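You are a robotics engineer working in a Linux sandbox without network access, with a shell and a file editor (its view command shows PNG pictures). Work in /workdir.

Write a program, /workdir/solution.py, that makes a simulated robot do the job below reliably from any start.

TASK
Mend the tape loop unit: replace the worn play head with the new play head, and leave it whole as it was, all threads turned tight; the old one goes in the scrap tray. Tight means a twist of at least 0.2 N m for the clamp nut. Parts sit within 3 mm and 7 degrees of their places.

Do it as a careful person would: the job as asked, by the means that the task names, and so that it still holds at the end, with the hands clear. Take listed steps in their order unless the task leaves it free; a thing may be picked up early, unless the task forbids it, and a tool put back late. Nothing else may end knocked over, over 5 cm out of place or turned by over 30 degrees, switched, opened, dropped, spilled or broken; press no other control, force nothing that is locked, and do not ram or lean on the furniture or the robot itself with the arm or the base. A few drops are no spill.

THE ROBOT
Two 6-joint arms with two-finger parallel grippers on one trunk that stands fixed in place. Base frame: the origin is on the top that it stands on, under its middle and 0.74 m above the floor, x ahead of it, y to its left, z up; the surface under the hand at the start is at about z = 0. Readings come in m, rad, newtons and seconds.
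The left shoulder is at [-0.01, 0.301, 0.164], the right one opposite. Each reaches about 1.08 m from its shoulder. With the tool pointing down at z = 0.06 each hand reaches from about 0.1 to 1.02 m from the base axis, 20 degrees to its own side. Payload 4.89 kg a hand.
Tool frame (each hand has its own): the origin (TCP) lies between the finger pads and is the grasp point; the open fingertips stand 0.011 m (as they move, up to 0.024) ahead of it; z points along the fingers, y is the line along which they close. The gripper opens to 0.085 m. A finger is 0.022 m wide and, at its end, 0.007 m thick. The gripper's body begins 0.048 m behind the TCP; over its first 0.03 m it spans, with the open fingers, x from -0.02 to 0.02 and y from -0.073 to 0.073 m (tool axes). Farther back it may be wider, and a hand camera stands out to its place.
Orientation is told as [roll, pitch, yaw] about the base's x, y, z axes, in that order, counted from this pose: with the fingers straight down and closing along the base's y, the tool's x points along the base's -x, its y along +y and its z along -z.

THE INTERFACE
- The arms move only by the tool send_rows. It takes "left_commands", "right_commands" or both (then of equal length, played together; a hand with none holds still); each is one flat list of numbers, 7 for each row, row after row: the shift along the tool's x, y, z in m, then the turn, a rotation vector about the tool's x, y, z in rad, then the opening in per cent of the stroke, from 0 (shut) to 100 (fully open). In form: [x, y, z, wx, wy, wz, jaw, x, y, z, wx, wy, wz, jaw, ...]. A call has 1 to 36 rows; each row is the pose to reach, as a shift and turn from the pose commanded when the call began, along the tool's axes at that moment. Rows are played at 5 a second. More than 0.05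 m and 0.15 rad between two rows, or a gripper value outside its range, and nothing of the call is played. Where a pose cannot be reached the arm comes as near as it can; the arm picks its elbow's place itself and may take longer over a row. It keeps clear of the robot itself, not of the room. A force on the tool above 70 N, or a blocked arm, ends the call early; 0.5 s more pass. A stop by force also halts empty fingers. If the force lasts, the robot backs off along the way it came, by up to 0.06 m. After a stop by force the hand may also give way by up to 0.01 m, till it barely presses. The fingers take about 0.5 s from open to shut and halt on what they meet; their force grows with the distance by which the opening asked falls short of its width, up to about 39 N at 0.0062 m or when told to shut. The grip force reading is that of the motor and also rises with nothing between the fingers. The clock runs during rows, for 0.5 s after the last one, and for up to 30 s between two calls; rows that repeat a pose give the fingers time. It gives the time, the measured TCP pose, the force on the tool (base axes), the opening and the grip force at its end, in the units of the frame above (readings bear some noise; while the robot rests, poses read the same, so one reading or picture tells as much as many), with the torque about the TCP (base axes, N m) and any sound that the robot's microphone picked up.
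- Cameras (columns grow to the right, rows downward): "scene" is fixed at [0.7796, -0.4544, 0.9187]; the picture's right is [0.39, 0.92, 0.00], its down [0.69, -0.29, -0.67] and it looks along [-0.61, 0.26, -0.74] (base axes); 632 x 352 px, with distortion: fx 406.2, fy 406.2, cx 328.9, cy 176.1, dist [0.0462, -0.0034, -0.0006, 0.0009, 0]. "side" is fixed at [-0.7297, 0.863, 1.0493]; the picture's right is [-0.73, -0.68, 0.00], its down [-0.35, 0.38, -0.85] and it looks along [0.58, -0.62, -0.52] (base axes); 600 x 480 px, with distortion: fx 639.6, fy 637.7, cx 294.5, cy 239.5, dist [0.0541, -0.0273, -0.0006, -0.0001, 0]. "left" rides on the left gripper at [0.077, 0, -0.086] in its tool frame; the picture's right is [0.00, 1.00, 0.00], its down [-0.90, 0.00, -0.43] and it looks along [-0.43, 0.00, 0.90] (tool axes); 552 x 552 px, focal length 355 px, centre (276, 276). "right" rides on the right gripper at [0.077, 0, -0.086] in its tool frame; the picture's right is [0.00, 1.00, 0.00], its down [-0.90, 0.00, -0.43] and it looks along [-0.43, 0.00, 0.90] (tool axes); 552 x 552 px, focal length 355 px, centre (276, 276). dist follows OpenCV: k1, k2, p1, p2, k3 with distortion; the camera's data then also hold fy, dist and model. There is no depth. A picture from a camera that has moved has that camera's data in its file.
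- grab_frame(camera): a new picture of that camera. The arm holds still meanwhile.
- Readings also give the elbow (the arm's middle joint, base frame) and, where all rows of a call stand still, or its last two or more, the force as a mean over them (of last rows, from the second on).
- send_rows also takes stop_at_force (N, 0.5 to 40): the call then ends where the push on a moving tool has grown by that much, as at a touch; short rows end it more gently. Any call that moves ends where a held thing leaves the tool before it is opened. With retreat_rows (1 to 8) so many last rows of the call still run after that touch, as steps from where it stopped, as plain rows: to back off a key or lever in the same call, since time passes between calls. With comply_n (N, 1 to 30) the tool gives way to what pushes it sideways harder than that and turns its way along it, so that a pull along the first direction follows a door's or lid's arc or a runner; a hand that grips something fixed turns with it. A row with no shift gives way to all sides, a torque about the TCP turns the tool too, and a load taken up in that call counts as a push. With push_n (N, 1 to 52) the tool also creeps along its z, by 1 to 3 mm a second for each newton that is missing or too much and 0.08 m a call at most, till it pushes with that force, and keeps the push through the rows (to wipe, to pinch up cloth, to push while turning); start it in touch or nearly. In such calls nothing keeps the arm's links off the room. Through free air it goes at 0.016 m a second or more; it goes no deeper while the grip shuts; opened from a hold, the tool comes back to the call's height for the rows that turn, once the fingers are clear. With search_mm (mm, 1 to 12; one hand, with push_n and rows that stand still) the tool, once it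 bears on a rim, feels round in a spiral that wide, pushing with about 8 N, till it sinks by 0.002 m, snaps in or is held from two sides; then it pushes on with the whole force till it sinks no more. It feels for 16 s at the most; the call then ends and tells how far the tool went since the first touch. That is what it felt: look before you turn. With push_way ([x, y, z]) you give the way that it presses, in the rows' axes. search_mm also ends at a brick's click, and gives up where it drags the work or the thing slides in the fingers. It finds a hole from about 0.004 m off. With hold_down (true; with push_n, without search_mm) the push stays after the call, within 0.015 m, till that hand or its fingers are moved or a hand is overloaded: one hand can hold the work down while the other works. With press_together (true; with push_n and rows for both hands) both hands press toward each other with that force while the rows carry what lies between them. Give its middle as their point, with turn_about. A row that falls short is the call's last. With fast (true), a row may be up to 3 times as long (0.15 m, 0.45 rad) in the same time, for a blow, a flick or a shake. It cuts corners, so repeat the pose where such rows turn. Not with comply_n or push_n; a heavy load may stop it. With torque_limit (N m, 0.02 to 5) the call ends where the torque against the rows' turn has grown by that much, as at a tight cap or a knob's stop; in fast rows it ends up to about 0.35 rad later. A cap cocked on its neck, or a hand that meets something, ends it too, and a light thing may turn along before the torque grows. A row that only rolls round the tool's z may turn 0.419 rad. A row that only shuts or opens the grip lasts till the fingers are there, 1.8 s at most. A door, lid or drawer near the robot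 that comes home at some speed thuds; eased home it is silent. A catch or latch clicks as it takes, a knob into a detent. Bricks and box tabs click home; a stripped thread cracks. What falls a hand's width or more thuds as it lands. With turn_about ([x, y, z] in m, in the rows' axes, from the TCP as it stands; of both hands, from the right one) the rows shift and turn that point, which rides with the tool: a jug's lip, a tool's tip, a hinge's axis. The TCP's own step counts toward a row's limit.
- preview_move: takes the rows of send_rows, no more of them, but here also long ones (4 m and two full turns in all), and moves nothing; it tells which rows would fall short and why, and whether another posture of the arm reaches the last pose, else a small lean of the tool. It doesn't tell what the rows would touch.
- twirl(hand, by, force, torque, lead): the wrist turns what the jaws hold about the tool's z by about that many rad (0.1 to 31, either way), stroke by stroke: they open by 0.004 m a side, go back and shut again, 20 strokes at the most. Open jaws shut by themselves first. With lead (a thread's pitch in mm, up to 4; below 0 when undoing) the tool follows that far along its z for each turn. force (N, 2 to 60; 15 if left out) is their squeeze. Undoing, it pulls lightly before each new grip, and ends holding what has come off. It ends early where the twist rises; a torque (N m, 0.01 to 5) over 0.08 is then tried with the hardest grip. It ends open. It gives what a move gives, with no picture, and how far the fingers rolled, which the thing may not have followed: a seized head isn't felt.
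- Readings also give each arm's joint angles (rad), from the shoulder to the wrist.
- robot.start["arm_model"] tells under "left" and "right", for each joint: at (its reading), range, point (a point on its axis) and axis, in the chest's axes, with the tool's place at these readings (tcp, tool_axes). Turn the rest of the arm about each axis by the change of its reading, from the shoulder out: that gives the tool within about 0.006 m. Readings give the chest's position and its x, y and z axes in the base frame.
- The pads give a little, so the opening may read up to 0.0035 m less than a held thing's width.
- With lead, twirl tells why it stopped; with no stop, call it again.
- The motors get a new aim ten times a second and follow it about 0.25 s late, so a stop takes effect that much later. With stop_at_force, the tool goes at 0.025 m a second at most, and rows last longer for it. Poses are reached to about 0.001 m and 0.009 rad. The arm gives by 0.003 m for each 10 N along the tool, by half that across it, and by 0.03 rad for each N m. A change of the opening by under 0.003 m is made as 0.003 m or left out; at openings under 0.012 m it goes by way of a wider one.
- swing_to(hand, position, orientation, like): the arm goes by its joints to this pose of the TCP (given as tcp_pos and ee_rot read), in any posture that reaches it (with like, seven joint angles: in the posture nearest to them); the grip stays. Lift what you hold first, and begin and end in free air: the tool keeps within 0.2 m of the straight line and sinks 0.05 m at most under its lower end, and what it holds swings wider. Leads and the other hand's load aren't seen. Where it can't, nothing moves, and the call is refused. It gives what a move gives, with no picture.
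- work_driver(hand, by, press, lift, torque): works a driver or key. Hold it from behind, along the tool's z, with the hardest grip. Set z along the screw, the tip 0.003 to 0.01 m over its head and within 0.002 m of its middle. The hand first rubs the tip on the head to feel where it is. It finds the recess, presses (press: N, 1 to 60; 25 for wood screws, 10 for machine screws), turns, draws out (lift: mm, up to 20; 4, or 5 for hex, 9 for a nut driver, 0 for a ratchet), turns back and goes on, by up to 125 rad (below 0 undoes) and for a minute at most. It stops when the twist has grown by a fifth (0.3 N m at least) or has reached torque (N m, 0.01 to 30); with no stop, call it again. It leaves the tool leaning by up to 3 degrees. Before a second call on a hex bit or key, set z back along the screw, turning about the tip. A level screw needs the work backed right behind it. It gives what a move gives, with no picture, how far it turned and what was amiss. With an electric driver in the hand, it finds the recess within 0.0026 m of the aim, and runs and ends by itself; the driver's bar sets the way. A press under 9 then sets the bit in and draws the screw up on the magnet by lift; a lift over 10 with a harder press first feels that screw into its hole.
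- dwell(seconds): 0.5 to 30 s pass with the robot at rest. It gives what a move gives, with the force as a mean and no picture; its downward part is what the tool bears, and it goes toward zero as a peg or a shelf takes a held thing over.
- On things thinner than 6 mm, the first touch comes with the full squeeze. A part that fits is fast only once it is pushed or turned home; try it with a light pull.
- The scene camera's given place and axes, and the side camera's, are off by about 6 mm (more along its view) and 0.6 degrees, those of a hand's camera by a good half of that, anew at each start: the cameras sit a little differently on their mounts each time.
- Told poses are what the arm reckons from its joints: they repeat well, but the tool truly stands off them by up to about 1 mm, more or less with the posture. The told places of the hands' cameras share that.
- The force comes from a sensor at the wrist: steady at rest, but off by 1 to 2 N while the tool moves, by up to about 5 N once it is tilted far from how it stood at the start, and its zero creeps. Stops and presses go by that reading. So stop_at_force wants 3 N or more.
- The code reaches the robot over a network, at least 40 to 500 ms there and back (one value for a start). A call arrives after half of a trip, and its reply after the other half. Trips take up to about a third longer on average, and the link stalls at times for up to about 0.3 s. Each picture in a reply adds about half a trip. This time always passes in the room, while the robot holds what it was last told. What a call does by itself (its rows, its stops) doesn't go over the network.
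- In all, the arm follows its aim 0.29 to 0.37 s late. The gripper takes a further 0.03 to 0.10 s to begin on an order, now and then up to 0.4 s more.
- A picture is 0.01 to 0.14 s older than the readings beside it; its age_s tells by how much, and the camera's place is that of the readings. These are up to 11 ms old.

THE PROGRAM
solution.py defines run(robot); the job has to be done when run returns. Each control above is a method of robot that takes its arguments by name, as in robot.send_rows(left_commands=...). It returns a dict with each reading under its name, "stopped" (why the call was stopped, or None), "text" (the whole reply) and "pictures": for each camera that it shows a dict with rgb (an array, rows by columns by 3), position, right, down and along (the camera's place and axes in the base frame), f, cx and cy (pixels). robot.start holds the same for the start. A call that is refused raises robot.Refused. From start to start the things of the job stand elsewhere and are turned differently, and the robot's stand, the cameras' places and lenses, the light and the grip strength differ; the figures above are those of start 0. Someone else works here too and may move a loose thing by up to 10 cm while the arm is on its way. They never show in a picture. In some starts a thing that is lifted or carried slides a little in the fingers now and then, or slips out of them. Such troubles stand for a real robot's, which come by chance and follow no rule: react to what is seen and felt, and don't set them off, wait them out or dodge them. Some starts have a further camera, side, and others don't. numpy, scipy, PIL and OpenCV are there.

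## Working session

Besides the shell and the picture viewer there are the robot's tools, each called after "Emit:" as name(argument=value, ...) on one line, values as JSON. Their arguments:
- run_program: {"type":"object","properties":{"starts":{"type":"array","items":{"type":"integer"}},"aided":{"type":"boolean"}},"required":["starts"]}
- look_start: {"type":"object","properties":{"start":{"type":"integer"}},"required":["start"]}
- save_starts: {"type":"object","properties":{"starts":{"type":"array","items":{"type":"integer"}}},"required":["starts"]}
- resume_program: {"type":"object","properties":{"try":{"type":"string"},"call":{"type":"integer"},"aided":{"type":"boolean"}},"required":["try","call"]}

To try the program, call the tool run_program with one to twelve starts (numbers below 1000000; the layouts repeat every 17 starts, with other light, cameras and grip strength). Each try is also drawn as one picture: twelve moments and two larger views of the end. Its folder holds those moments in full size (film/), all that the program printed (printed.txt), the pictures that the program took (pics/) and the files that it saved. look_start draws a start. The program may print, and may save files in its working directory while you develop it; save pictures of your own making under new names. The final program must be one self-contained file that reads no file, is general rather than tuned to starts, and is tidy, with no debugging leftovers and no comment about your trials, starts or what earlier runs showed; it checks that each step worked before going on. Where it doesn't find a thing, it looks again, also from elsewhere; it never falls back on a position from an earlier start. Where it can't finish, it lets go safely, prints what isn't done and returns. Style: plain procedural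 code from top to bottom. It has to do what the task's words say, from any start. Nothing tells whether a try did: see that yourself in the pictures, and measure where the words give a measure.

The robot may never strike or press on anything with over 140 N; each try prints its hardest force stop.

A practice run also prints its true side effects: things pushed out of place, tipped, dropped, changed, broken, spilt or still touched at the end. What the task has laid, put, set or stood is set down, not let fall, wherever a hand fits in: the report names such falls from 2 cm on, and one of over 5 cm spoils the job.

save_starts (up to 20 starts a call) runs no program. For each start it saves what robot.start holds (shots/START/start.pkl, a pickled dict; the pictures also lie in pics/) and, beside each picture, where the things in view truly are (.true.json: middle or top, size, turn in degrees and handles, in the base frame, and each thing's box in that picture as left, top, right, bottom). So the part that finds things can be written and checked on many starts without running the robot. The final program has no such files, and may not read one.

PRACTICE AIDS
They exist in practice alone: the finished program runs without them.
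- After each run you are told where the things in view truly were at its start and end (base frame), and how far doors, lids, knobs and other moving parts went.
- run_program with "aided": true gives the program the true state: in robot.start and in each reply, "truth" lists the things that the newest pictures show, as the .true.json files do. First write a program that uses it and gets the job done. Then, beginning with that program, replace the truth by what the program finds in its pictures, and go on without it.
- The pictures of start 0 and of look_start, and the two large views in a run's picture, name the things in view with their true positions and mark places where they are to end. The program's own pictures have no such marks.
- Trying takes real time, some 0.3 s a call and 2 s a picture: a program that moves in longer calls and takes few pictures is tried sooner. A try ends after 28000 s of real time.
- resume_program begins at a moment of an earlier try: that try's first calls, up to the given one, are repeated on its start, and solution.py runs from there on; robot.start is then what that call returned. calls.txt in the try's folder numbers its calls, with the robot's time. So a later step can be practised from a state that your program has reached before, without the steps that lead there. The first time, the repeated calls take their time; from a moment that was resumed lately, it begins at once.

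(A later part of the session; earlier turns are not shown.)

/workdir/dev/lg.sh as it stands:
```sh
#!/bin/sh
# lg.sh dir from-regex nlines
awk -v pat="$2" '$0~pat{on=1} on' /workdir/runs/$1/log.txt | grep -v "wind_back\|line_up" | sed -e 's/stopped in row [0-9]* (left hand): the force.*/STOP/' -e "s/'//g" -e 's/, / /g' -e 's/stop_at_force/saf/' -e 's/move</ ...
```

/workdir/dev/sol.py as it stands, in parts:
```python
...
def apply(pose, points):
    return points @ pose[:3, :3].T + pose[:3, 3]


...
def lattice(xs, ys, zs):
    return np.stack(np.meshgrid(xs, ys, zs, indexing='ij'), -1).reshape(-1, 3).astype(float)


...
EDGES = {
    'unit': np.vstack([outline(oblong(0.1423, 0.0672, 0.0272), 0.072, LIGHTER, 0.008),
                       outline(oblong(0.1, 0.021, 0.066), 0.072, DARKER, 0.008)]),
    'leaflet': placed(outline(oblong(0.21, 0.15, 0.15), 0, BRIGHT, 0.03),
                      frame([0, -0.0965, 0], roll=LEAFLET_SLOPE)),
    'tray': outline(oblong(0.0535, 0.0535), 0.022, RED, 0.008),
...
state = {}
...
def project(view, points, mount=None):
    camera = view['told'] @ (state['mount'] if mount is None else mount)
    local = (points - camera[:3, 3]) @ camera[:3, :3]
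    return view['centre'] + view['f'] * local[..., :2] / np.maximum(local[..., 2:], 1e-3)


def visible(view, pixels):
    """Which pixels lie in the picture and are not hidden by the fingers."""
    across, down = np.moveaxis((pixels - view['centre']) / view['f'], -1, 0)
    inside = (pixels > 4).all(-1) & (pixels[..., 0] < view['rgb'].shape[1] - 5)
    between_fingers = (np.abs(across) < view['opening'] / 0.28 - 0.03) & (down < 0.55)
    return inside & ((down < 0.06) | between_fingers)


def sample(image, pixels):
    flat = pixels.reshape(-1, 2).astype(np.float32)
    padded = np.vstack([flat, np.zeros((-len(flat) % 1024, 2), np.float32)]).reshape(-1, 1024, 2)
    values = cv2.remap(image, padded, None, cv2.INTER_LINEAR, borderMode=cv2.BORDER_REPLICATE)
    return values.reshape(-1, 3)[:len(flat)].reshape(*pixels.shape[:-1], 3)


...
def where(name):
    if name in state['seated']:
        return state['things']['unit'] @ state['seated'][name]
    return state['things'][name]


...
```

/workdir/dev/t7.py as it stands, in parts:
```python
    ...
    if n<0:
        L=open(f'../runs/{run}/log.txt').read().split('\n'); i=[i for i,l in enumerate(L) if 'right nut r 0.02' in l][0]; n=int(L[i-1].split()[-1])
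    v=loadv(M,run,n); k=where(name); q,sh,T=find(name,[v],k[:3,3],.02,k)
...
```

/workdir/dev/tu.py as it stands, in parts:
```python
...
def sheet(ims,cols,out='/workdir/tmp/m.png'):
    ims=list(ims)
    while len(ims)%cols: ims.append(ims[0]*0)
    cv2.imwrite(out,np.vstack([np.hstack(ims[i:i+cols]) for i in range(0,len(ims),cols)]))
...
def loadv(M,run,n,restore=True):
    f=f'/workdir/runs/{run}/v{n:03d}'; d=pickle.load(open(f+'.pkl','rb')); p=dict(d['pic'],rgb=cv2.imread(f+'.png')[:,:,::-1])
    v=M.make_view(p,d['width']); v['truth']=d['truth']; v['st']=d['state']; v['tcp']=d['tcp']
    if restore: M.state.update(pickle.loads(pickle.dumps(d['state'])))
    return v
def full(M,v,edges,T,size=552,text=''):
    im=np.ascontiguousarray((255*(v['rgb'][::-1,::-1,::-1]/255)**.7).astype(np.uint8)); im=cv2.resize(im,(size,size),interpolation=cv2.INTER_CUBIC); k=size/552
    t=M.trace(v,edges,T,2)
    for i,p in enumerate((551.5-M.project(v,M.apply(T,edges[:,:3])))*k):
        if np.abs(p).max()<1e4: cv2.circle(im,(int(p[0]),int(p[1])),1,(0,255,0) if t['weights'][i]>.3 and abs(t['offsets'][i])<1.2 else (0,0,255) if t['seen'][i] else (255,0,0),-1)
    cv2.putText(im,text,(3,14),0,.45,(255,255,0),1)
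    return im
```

```bash
cd /workdir; dev/lg.sh 015_start8 "STEP refit cover" 22 210| grep -v PIC | tail -13; dev/lg.sh 015_start11 "STEP refit cover" 22 200| grep -v PIC | tail -13; dev/lg.sh 015_start11 "STEP refit left nut" 36 150| grep -v PIC | tail -22
```

```text
   FIND cover r 0.02 q 0.91 cover [620 380.1 0] -89.5 ERR [-1 0.1] 0.5 tilt 0 0.1s
339 t774 grasp<take 11 {saf: 6} [619.4 380.8 55.2] [-0 -1.56] F [0.1 -0.2 -0.2] T 0 w 82.4  
340 t776 set_opening<grasp<take 1  [619.5 380.8 55.5] [-0 -1.56] F [-0.4 -0.2 -0.1] T 0.02 w 52  
341 t778 rise<fit_in 3  [619.5 380.7 75.7] [-0 -1.56] F [-0.6 0.3 -1.6] T -0.01 w 52 IH [-0 1 -0] y-1 t0 
343 t786 travel<bring_over<fit_in 36  [291.8 166.2 212.2] [0 -1.59] F [0.3 0.2 -1.3] T 0 w 52 IH [0 0 -1] y-0 t0 
344 t789 travel<bring_over<fit_in 10  [151.5 74.2 212.3] [0 -1.6] F [-0.5 0.1 -0.7] T 0 w 52 IH [0 -0 0] y1 t0 
   FIND unit r 0.02 q 0.44 unit [150.5 74.5 0] -91.7 ERR [-0.5 0.1] 0.3 tilt 0 0.1s
347 t792 travel<look_at<hunt 6  [141 101 249.4] [0.2 -1.2] F [-0.6 -1 -1.5] T -0.03 w 52 IH [0 -0 -0] y-0 t12 
350 t795 travel<look_at<hunt 10  [123.6 83 249.1] [0.2 -0.3] F [-0.6 -0.1 -1.2] T -0.01 w 52 IH [1 -0 -0] y0 t12 
   FIND unit r 0.22 q 0.29 unit [151 74.4 0] -91.8 ERR [0 0] 0.2 tilt 0 0.2s
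353 t800 survey<hunt<confirm 16  [550.5 349.9 420.1] [0.3 -0.01] F [-0.2 0.1 -1.3] T 0.01 w 52 IH [0 0 0] y0 t17 
356 t803 survey<hunt<confirm 6  [359.6 329.9 419.8] [0.2 0] F [-0.2 -0.2 -1] T -0.01 w 52 IH [0 0 0] y-0 t12 
359 t806 survey<hunt<confirm 9  [300.1 -0.4 419.8] [0.15 0] F [-0.2 0.2 -1.2] T 0 w 52 IH [0 0 0] y0 t9 
   FIND cover r 0.02 q 0.99 cover [651.3 340 0] -90.2 ERR [1.3 0] -0.2 tilt 0 0.0s
335 t743 grasp<take 11 {saf: 6} [650.9 340 54.8] [0 -1.58] F [0.1 0.3 0.3] T 0.02 w 82  
336 t745 set_opening<grasp<take 1  [650.8 339.8 55.4] [0 -1.58] F [0.4 0 -0.3] T 0.04 w 52.4  
337 t746 rise<fit_in 3  [650.6 339.7 75.5] [0 -1.58] F [0.7 0.1 -1.3] T 0.01 w 52.4 IH [0 -1 18] y0 t0 
339 t755 travel<bring_over<fit_in 36  [185.7 33.6 212.4] [-0 -1.56] F [0.5 0.3 -1.3] T 0.01 w 52.4 IH [0 -1 17] y0 t0 
340 t756 travel<bring_over<fit_in 1  [185.9 34 212.4] [-0 -1.56] F [0.3 0.1 -1] T 0.01 w 52.4 IH [-0 0 17] y0 t0 
   FIND unit r 0.02 q 0.43 unit [186.2 33.7 0] -88.9 ERR [0.2 -0.1] 0.1 tilt 0 0.1s
343 t758 travel<look_at<hunt 6  [175.1 60.8 250.1] [0.2 -1.2] F [1 0.3 -1.3] T 0.04 w 52.4 IH [0 -0 18] y1 t12 
346 t762 travel<look_at<hunt 10  [158.4 42.4 250.2] [0.2 -0.3] F [0.4 0.3 -1.1] T 0.06 w 52.4 IH [1 -0 17] y0 t12 
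   FIND unit r 0.22 q 0.39 unit [15.1 -180.4 0] -89.5 ERR [-170.9 -214.3] -0.5 tilt 0 0.2s
349 t767 survey<hunt<confirm 16  [550.8 351.2 419] [0.3 0] F [-0.2 0.1 -1.2] T 0.03 w 52.4 IH [0 -0 18] y1 t17 
352 t770 survey<hunt<confirm 6  [359 329.8 419.5] [0.2 -0] F [0.8 -0.2 -0.6] T 0.02 w 52.4 IH [-0 0 17] y0 t12 
355 t773 survey<hunt<confirm 9  [299.5 -0.7 420.2] [0.15 0] F [-0.1 0.5 -0.8] T 0.04 w 52.4 IH [0 -0 18] y0 t9 
299 t650 push<fit_in 1  [184.5 111.5 148.5] [0 0.01] F [0.6 -0.2 0.6] T 0 w 24.9 IH [0 1 -1] y0 t0 
302 t658 turn_nut<screw_on 15 {torque_limit: 0.12} [184.3 111.5 147.7] [0 2.63] F [0.3 -0.4 0.1] T 0.02 w 24.4 IH [-1 -0 -0] y0 t0 
305 t667 turn_nut<screw_on 15 {torque_limit: 0.12} [184.3 111.4 146.9] [0 2.63] F [0.4 -0.2 -0.2] T 0.02 w 24.9 IH [-1 -0 -0] y0 t0 
308 t677 turn_nut<screw_on 15 {torque_limit: 0.12} [184.1 111.6 145.7] [0 2.63] F [0.3 -0.1 0.6] T 0.04 w 24.9 IH [-1 -0 -0] y0 t0 
311 t686 turn_nut<screw_on 15 {torque_limit: 0.12} [184.3 111.6 145.2] [0 2.63] F [0.2 -0.3 -0.1] T 0.03 w 24.9 IH [-1 -0 0] y0 t0 
314 t695 turn_nut<screw_on 15 {torque_limit: 0.12} [184.4 111.3 143.7] [0 2.63] F [-0.9 0.4 0.9] T 0.03 w 24.4 IH [-1 -0 -0] y0 t0 
317 t709 turn_nut<screw_on 36 {torque_limit: 0.12} [184.4 111.5 142.7] [0 3.08] F [1.2 -0.6 -0.3] T 0.03 w 24.9 IH [-1 -1 -0] y0 t0 
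318 t710 turn_nut<screw_on 3 {torque_limit: 0.12} [184.4 111.5 142.6] [0 2.63] F [0.4 -0.4 0.3] T 0 w 24.9 IH [-1 -0 -1] y0 t0 
321 t721 turn_nut<screw_on 36 {torque_limit: 0.12} [184.3 111.5 142.6] [0 -0.89] F [0.4 -1.4 0] T -0.14 w 24.9 IH [0 0 -1] y0 t0 stopped in row 22 (le
322 t722 turn_nut<tighten 1  [184.3 111.6 142.6] [0 -0.98] F [0.5 0.2 -0.6] T 0.24 w 24.9 IH [0 0 -1] y0 t0 
323 t723 turn_nut<tighten 1  [184.2 111.7 142.2] [0 -1.08] F [0.2 0.2 0.1] T 0.22 w 24.4 IH [-0 0 -1] y0 t0 
324 t725 turn_nut<tighten 1  [184 111.8 142.3] [0 -1.18] F [-0.3 -0.7 0.3] T 0.01 w 24.4 IH [-0 0 -1] y0 t0 
325 t727 turn_nut<tighten 1  [184 112 142.2] [0 -1.28] F [0.9 3.5 -2.6] T 0.06 w 24.9 IH [-0 0 -1] y0 t0 
326 t728 turn_nut<tighten 1  [184 112.1 142.2] [0 -1.37] F [0.4 3 -3.1] T 0.35 w 24.9 IH [-0 -0 -1] y0 t0 
327 t731 set_opening<release<refit 1  [183.9 112.1 140] [0 -1.39] F [0.2 0.3 0.5] T 0.01 w 33.3  
328 t732 rise<release 3  [183.5 111.7 181.3] [0 -1.39] F [0.3 -0.1 0] T 0.01 w 33.3  
329 t734 set_opening<refit 1  [183.5 111.7 181.2] [0 -1.39] F [0.4 -0.6 0.1] T 0.01 w 85.1  
   FIND unit r 0.02 q 1.02 unit [185.9 33.7 0] -89 ERR [-0.1 -0.1] -0 tilt 0 0.1s
==== STEP refit cover t 733.5
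332 t738 travel<go_over<approach 16  [649.5 342 108.8] [-0 -1.56] F [-0.2 -0.7 0] T 0 w 85.1  
   FIND cover r 0.02 q 0.99 cover [651.3 340 0] -90.2 ERR [1.3 0] -0.2 tilt 0 0.0s
335 t743 grasp<take 11 {saf: 6} [650.9 340 54.8] [0 -1.58] F [0.1 0.3 0.3] T 0.02 w 82  
```

```bash
cd /workdir/dev; cat > t8.py <<'E'
from tu import *
import sol as M
from sol import *
ims=[]
def held_pics(run):
    L=open(f'../runs/{run}/log.txt').read().split('\n'); return [int(l.split()[-1]) for l in L if 'confirm<fit_in PIC' in l]
for run,sel in (('015_start11',[0,1,2,3,-1]),('015_start13',[0,3,-1])):
    P=held_pics(run)
    for i in sel:
        v=loadv(M,run,P[i]); name,off=state['held']; E=EDGES[name.split()[-1]]
        M_vis=M.visible; M.visible=lambda v,p:(p>4).all(-1)&(p<547).all(-1)
        ims.append(full(M,v,E,v['tcp']@off,400,name)); M.visible=M_vis
vs=[loadv(M,'015_start8',n) for n in (5,6,7,8,16)]; U=where('unit')
for z in (.085,.09,.095,.1):
    P=apply(U,lattice(np.linspace(-.16,.16,400),np.linspace(.17,-.15,400),[z])).reshape(400,400,3).transpose(1,0,2); acc=0;n=1e-3
    for v in [loadv(M,'015_start8',k,False) for k in (3,4,5,6,7,8)]:
        uv=project(v,P); m=visible(v,uv)[...,None]; acc=acc+sample(v['rgb'],uv)*m; n=n+m
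    im=np.ascontiguousarray((255*(acc/n/255)**.7).astype(np.uint8)[...,::-1]); cv2.putText(im,str(z),(3,14),0,.5,(255,255,0),1); ims.append(im)
sheet(ims,4)
E
python3 t8.py
```

```text
(no output)
```

View /workdir/tmp/m.png

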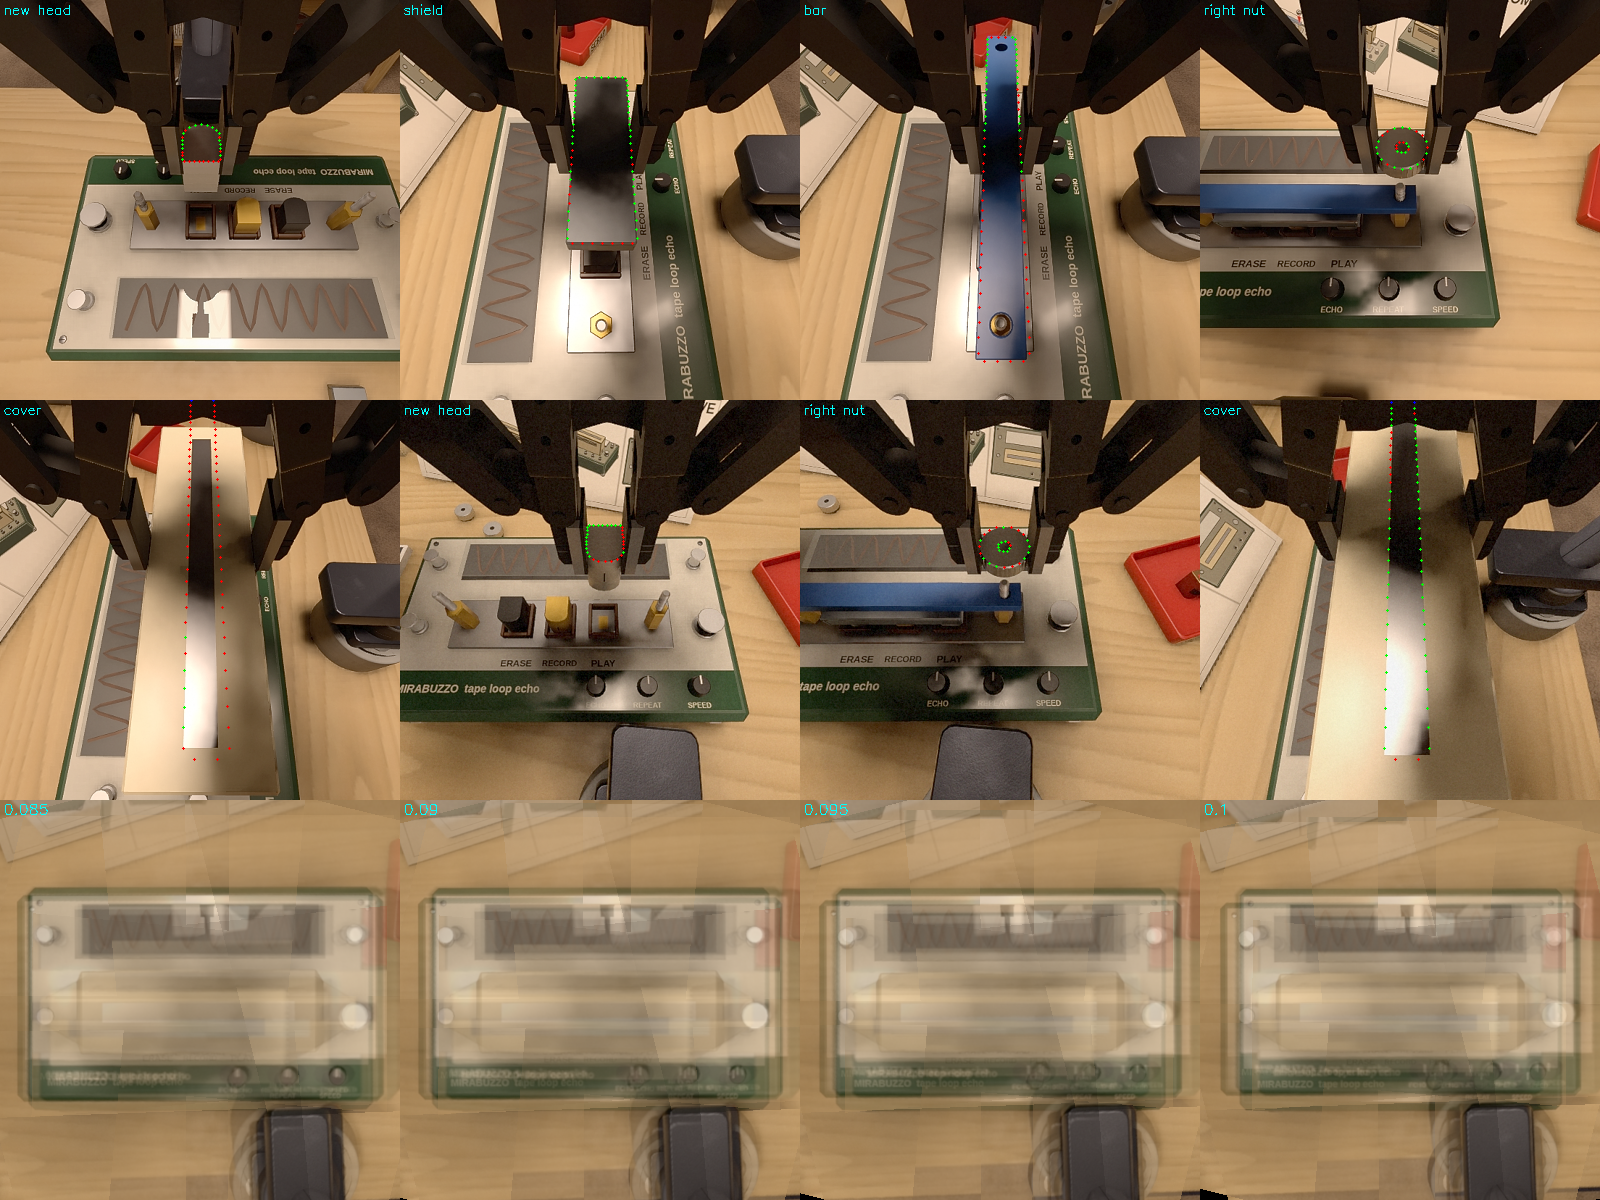

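```bash
cd /workdir; ls dev runs | head -100; wc -l dev/sol.py; sed -n 1,330p dev/sol.py
```

```text
dev:
base.py
chroma.py
e1.py
e10.py
e11.py
e12.py
e2.py
e3.py
e4.py
e5.py
e6.py
e7.py
e8.py
e9.py
hook.py
lg.sh
mk.sh
mont.py
p1.py
p2.py
rect.py
sol.py
t1.py
t2.py
t3.py
t4.py
t5.py
t6.py
t7.py
t8.py
tu.py
v0.py
zoom.py

runs:
002_start0
003_start0
004_start0
005_start0
006_start0
007_start0
008_start11
008_start2
008_start3
008_start8
009_start0
010_start0
011_start0
012_start0
013_start0
013_start1
013_start10
013_start12
013_start13
013_start14
013_start15
013_start4
013_start5
013_start6
013_start7
013_start9
014_start0
014_start2
014_start4
014_start7
015_start0
015_start1
015_start11
015_start13
015_start2
015_start8
1138 dev/sol.py
"""Replace the worn play head of the tape loop unit, with the left hand and its camera.

Poses of things are 4 x 4 matrices, with the origin in the middle of the thing's foot; the
fingers close along a part's y. The unit's origin lies on the table under its middle head,
with x along the row of heads. A pose of the hand is [x, y, z, yaw, lean].
"""
import cv2
import numpy as np
from scipy.spatial.transform import Rotation

PI = np.pi


class Trouble(Exception):
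    """A step cannot be finished."""


class Mishap(Trouble):
    """A step went wrong and is worth another try."""


# ---------------------------------------------------------------- geometry

def frame(place=(0, 0, 0), yaw=0.0, pitch=0.0, roll=0.0):
    pose = np.eye(4)
    pose[:3, :3] = Rotation.from_euler('xyz', [roll, pitch, yaw]).as_matrix()
    pose[:3, 3] = place
    return pose


def to_pose(twist):
    pose = np.eye(4)
    pose[:3, :3] = Rotation.from_rotvec(twist[3:]).as_matrix()
    pose[:3, 3] = twist[:3]
    return pose


def to_twist(pose):
    return np.r_[pose[:3, 3], Rotation.from_matrix(pose[:3, :3]).as_rotvec()]


def between(a, b):
    return np.linalg.solve(a, b)


def apply(pose, points):
    return points @ pose[:3, :3].T + pose[:3, 3]


def yaw_of(pose):
    return np.arctan2(-pose[0, 1], pose[1, 1])


def wrap(angle, period=2 * PI):
    return (angle + period / 2) % period - period / 2


def gap(a, b):
    return np.hypot(*(a[:2, 3] - b[:2, 3]))


def lattice(xs, ys, zs):
    return np.stack(np.meshgrid(xs, ys, zs, indexing='ij'), -1).reshape(-1, 3).astype(float)


# ---------------------------------------------------------------- what the things look like

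# A picture is read as tones: log brightness, log blue/red, log green/red. A kind of edge
# is two weightings of the step in tone from outside to inside; the better one counts.
BRIGHT = [0, 3.3, 0, 2.0, 0, 0]
DULL = [0, 3.3, 0, -2.5, 0, 0]
LIGHTER = [2.0, 0, 0] * 2
DARKER = [-2.5, 0, 0] * 2
GREYER = [0, 5.0, 0] * 2
BLUE = [0, 1.7, 0] * 2
RED = [0, 0, -2.0] * 2


def outline(corners, z, kind, spacing):
    """Rows of point, outward normal and kind of edge along a level polygon."""
    corners = np.array(corners, float)
    rows = []
    for a, b in zip(corners, np.roll(corners, -1, 0)):
        length = np.linalg.norm(b - a)
        count = max(1, round(length / spacing))
        dx, dy = (b - a) / length
        rows += [[*(a + (i + 0.5) / count * (b - a)), z, dy, -dx, 0, *kind] for i in range(count)]
    return np.array(rows)


def oblong(half_x, half_y, y=0.0):
    return [(-half_x, y - half_y), (half_x, y - half_y), (half_x, y + half_y), (-half_x, y + half_y)]


def disc(radius, count):
    return [(radius * np.cos(a), radius * np.sin(a)) for a in np.arange(count) * 2 * PI / count]


def placed(edges, pose):
    return np.column_stack([apply(pose, edges[:, :3]), edges[:, 3:6] @ pose[:3, :3].T, edges[:, 6:]])


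LEAFLET_SLOPE = np.radians(62)
HEAD_TOP = [(0.0108, -0.0088), (0.0108, 0.0088)] + [
    (-0.004 - 0.0068 * np.sin(a), 0.0088 * np.cos(a)) for a in np.linspace(0, PI, 10)]
EDGES = {
    'unit': np.vstack([outline(oblong(0.1423, 0.0672, 0.0272), 0.072, LIGHTER, 0.008),
                       outline(oblong(0.1, 0.021, 0.066), 0.072, DARKER, 0.008)]),
    'leaflet': placed(outline(oblong(0.21, 0.15, 0.15), 0, BRIGHT, 0.03),
                      frame([0, -0.0965, 0], roll=LEAFLET_SLOPE)),
    'tray': outline(oblong(0.0535, 0.0535), 0.022, RED, 0.008),
    'pad': np.vstack([outline(oblong(0.035, 0.035), 0.012, GREYER, 0.006),
                      outline(oblong(0.031, 0.031), 0.012, DARKER, 0.006)]),
    'cover': outline(oblong(0.085, 0.006), 0.0654, DULL, 0.005),
    'nut': np.vstack([outline(disc(0.0123, 20), 0.013, BRIGHT, 1),
                      outline(disc(0.0032, 10), 0.013, DARKER, 1)]),
    'bar': outline(oblong(0.089, 0.009), 0.009, BLUE, 0.005),
    'shield': outline(oblong(0.0479, 0.0142), 0.011, DULL, 0.004),
    'head': outline(HEAD_TOP, 0.03, BRIGHT, 0.0022),
    'head on its side': outline(oblong(0.015, 0.008), 0.018, BRIGHT, 0.003),
    'head on its face': outline(oblong(0.015, 0.0088), 0.022, BRIGHT, 0.003),
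}
TIPPED = frame([-0.015, 0, 0.01], pitch=PI / 2)
LYING = ('head on its side', 'head on its face')
PERIODS = {'unit': 2 * PI, 'leaflet': 2 * PI, 'head': 2 * PI, 'tray': PI / 2, 'pad': PI / 2}

# Blocks that the hand must keep off: half length, half width, middle along y, height.
BLOCKS = {
    'unit': [(0.15, 0.09, 0.012, 0.1), (0.1, 0.026, 0, 0.137)],
    'leaflet': [(0.21, 0.0965, 0, 0.265)],
    'tray': [(0.055, 0.055, 0, 0.022)],
    'pad': [(0.035, 0.035, 0, 0.012)],
    'cover': [(0.0985, 0.026, 0, 0.065)],
    'nut': [(0.0125, 0.0125, 0, 0.013)],
    'bar': [(0.089, 0.009, 0, 0.009)],
    'shield': [(0.0485, 0.0145, 0, 0.011)],
    'head': [(0.011, 0.009, 0, 0.03)],
    'head on its side': [(0.015, 0.011, 0, 0.018)],
    'head on its face': [(0.015, 0.009, 0, 0.022)],
}

# Level surfaces other than the table that a part may rest on: half length, half width, height.
FLOORS = {'pad': (0.035, 0.035, 0.012), 'tray': (0.052, 0.052, 0.004), 'unit': (0.15, 0.1, 0.072)}

# The height of the grasp point over a part's foot.
GRIP = {'cover': 0.055, 'nut': 0.026, 'bar': 0.0255, 'shield': 0.0255, 'head': 0.041}

SEATS = {
    'cover': frame([0, 0, 0.072]),
    'left nut': frame([-0.078, 0, 0.117]),
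    'right nut': frame([0.078, 0, 0.117]),
    'bar': frame([0, 0, 0.108]),
    'shield': frame([0, 0, 0.097]),
    'worn head': frame([0.036, 0, 0.076], PI / 2),
    'new head': frame([0.036, 0, 0.076], PI / 2),
}

state = {}


# ---------------------------------------------------------------- seeing

def make_view(picture, opening):
    rgb = picture['rgb'].astype(np.float32)
    soft = cv2.GaussianBlur(rgb, (0, 0), 0.8) + 4
    log = np.log(soft)
    tone = np.dstack([np.log(soft.mean(2)), log[..., 2] - log[..., 0], log[..., 1] - log[..., 0]])
    axes = np.column_stack([picture['right'], picture['down'], picture['along']])
    told = frame(picture['position'])
    told[:3, :3] = Rotation.from_matrix(axes).as_matrix()
    centre = np.array([picture['cx'], picture['cy']]) - 0.5
    return dict(rgb=rgb, tone=tone, told=told, f=picture['f'], centre=centre, opening=opening)


def project(view, points, mount=None):
    camera = view['told'] @ (state['mount'] if mount is None else mount)
    local = (points - camera[:3, 3]) @ camera[:3, :3]
    return view['centre'] + view['f'] * local[..., :2] / np.maximum(local[..., 2:], 1e-3)


def visible(view, pixels):
    """Which pixels lie in the picture and are not hidden by the fingers."""
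    across, down = np.moveaxis((pixels - view['centre']) / view['f'], -1, 0)
    inside = (pixels > 4).all(-1) & (pixels[..., 0] < view['rgb'].shape[1] - 5)
    between_fingers = (np.abs(across) < view['opening'] / 0.28 - 0.03) & (down < 0.55)
    return inside & ((down < 0.06) | between_fingers)


def sample(image, pixels):
    flat = pixels.reshape(-1, 2).astype(np.float32)
    padded = np.vstack([flat, np.zeros((-len(flat) % 1024, 2), np.float32)]).reshape(-1, 1024, 2)
    values = cv2.remap(image, padded, None, cv2.INTER_LINEAR, borderMode=cv2.BORDER_REPLICATE)
    return values.reshape(-1, 3)[:len(flat)].reshape(*pixels.shape[:-1], 3)


def trace(view, edges, pose, reach):
    """Look for each edge point along its normal, up to `reach` pixels either way."""
    edges = placed(edges, pose)
    pixels = project(view, edges[:, :3])
    normals = project(view, edges[:, :3] + 1e-3 * edges[:, 3:6]) - pixels
    normals /= np.linalg.norm(normals, axis=1, keepdims=True) + 1e-9
    steps = np.arange(-reach - 3.5, reach + 3.6, 0.5)
    line = pixels[:, None] + steps[:, None] * normals[:, None]
    band = line + np.array([-1, 0, 1])[:, None, None, None] * (normals[:, ::-1] * [-1, 1])[:, None]
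    tone, rgb = sample(view['tone'], band).mean(0), sample(view['rgb'], band).mean(0)
    kinds = edges[:, 6:].reshape(-1, 2, 3)
    contrast = np.einsum('psc,pkc->psk', tone[:, 4:-10] - tone[:, 10:-4], kinds).max(2)
    best = np.argmax(np.tanh(contrast) * (1 - 0.3 * (steps[7:-7] / reach) ** 2), 1)
    rows = np.arange(len(edges))
    window = best[:, None] + np.arange(1, 14)
    slope = np.einsum('pwc,pc->pw', rgb[rows[:, None], window - 1] - rgb[rows[:, None], window + 1],
                      rgb[rows, best + 4] - rgb[rows, best + 10]).clip(0)
    slope = np.maximum(slope - 0.3 * slope.max(1, keepdims=True), 1e-9)
    offsets = np.sum(slope * steps[window], 1) / slope.sum(1)
    seen = visible(view, pixels)
    return dict(pixels=pixels + offsets[:, None] * normals, normals=normals, offsets=offsets,
                seen=seen, weights=np.clip(2 * contrast[rows, best] - 0.5, 0, 1) * seen)


def fit(views, edges, start, slack, reaches=(5, 3, 2, 2), mount_slack=0.0):
    """Fit a pose (and with mount_slack the camera's mount); give it with the share of edges met."""
    mount = state['mount']

    def poses(x):
        return start @ to_pose(x[:6] * slack), mount @ to_pose(x[6:] * mount_slack)

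    def misses(x, traces):
        moved, tried = poses(x)
        points = apply(moved, edges[:, :3])
        return np.concatenate([np.sum((project(view, points, tried) - t['pixels']) * t['normals'], 1)
                               for view, t in zip(views, traces)])

    x, pose = np.zeros(12), start
    for reach in reaches:
        traces = [trace(view, edges, pose, reach) for view in views]
        miss = misses(x, traces)
        slopes = np.column_stack([(misses(x + 0.01 * e, traces) - miss) / 0.01 for e in np.eye(12)])
        miss -= slopes @ x
        strength = np.concatenate([t['weights'] for t in traces])
        for _ in range(8):
            weights = strength / (1 + ((miss + slopes @ x) / (reach / 2)) ** 2) ** 2
            x = -np.linalg.solve(slopes.T @ (slopes * weights[:, None]) + np.eye(12),
                                 slopes.T @ (weights * miss))
        pose, state['mount'] = poses(x)
    traces = [trace(view, edges, pose, 2) for view in views]
    met = sum(np.sum(t['weights'] * (np.abs(t['offsets']) < 1.2)) for t in traces)
    return pose, met / max(sum(t['seen'].sum() for t in traces), min(50, 0.6 * len(edges)))


def search(views, edges, centre, radius, cell, yaws, count=4):
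    """The level poses round `centre`, at its height, whose edges show best."""
    near = int(radius / cell)
    rim = int(np.hypot(edges[:, 0], edges[:, 1]).max() / cell) + 2
    axis = np.arange(-near - rim, near + rim + 1) * cell
    slopes, maps = {}, {}

    def edge_map(z, sector, kind):
        if z not in slopes:
            points = centre + lattice(axis, axis, [z]).reshape(len(axis), len(axis), 3)
            slopes[z] = []
            for view in views:
                pixels = project(view, points)
                tone = sample(view['tone'], pixels)
                slopes[z].append((cv2.Sobel(tone, -1, 0, 1) / 4, cv2.Sobel(tone, -1, 1, 0) / 4,
                                  visible(view, pixels).astype(np.float32)))
        if (z, sector, kind) not in maps:
            cos, sin = float(np.cos(sector * PI / 8)), float(np.sin(sector * PI / 8))
            total, shown = 0.03, 0.1
            for dx, dy, seen in slopes[z]:
                a, b = cv2.split(cv2.transform(-cos * dx - sin * dy, np.reshape(kind, (2, 3))))
                total = total + seen * cv2.dilate(np.clip(np.maximum(a, b), 0, 1), np.ones((2, 2)))
                shown = shown + seen
            maps[z, sector, kind] = total / shown
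        return maps[z, sector, kind]

    size = 2 * near + 1
    best, best_yaw = np.zeros((size, size), np.float32), np.zeros((size, size))
    for yaw in yaws:
        score = np.zeros_like(best)
        for x, y, z, nx, ny, _, *kind in placed(edges, frame(yaw=yaw)):
            i, j = rim + round(x / cell + 0.5), rim + round(y / cell + 0.5)
            sector = round(np.arctan2(ny, nx) * 8 / PI) % 16
            score += edge_map(round(z, 3), sector, tuple(kind))[i:i + size, j:j + size]
        best_yaw[score > best] = yaw
        best = np.maximum(best, score)
    peaks = np.argwhere(best == cv2.dilate(best, np.ones((9, 9))))
    peaks = peaks[np.argsort(-best[tuple(peaks.T)])[:count]]
    return [frame(centre + [(i - near) * cell, (j - near) * cell, 0], best_yaw[i, j]) for i, j in peaks]


def tinted(views, edges, pose, name):
    """The share of the points just inside a part's outline that have its colour."""
    rim = edges[(edges[:, 6:] == edges[0, 6:]).all(1)]
    points = apply(pose, rim[:, :3] - 0.003 * rim[:, 3:6])
    tones = [np.zeros((1, 3))]
    for view in views:
        pixels = project(view, points)
        tones.append(sample(view['tone'], pixels)[visible(view, pixels)] - state['wood'])
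    light, blue, _ = np.vstack(tones).T
    if name == 'bar':
        return np.mean(blue > 0.7)
    if name == 'worn head':
        return np.mean(light > -2.5)
    return np.mean((blue > 0.15) & (blue < 1.1) & (light > (-1.0 if name == 'new head' else -2.2)))


# ---------------------------------------------------------------- where the things are

def shape_of(name):
    return state['shapes'].get(name, name.split()[-1])


def where(name):
    if name in state['seated']:
        return state['things']['unit'] @ state['seated'][name]
    return state['things'][name]


def roof(points, margin, without=()):
    """The height of what is known to stand at these points, widened by a margin."""
    top = np.zeros(points.shape[:-1])
    for name, pose in state['things'].items():
        if name in without:
            continue
        x, y = np.moveaxis((points[..., :2] - pose[:2, 3]) @ pose[:2, :2], -1, 0)
        for half_x, half_y, middle, height in BLOCKS[shape_of(name)]:
            inside = (np.abs(x) < half_x + margin) & (np.abs(y - middle) < half_y + margin)
            if name == 'leaflet':
                height = np.minimum(height, (y + half_y + margin) * np.tan(LEAFLET_SLOPE))
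            top = np.maximum(top, inside * (pose[2, 3] + height))
```

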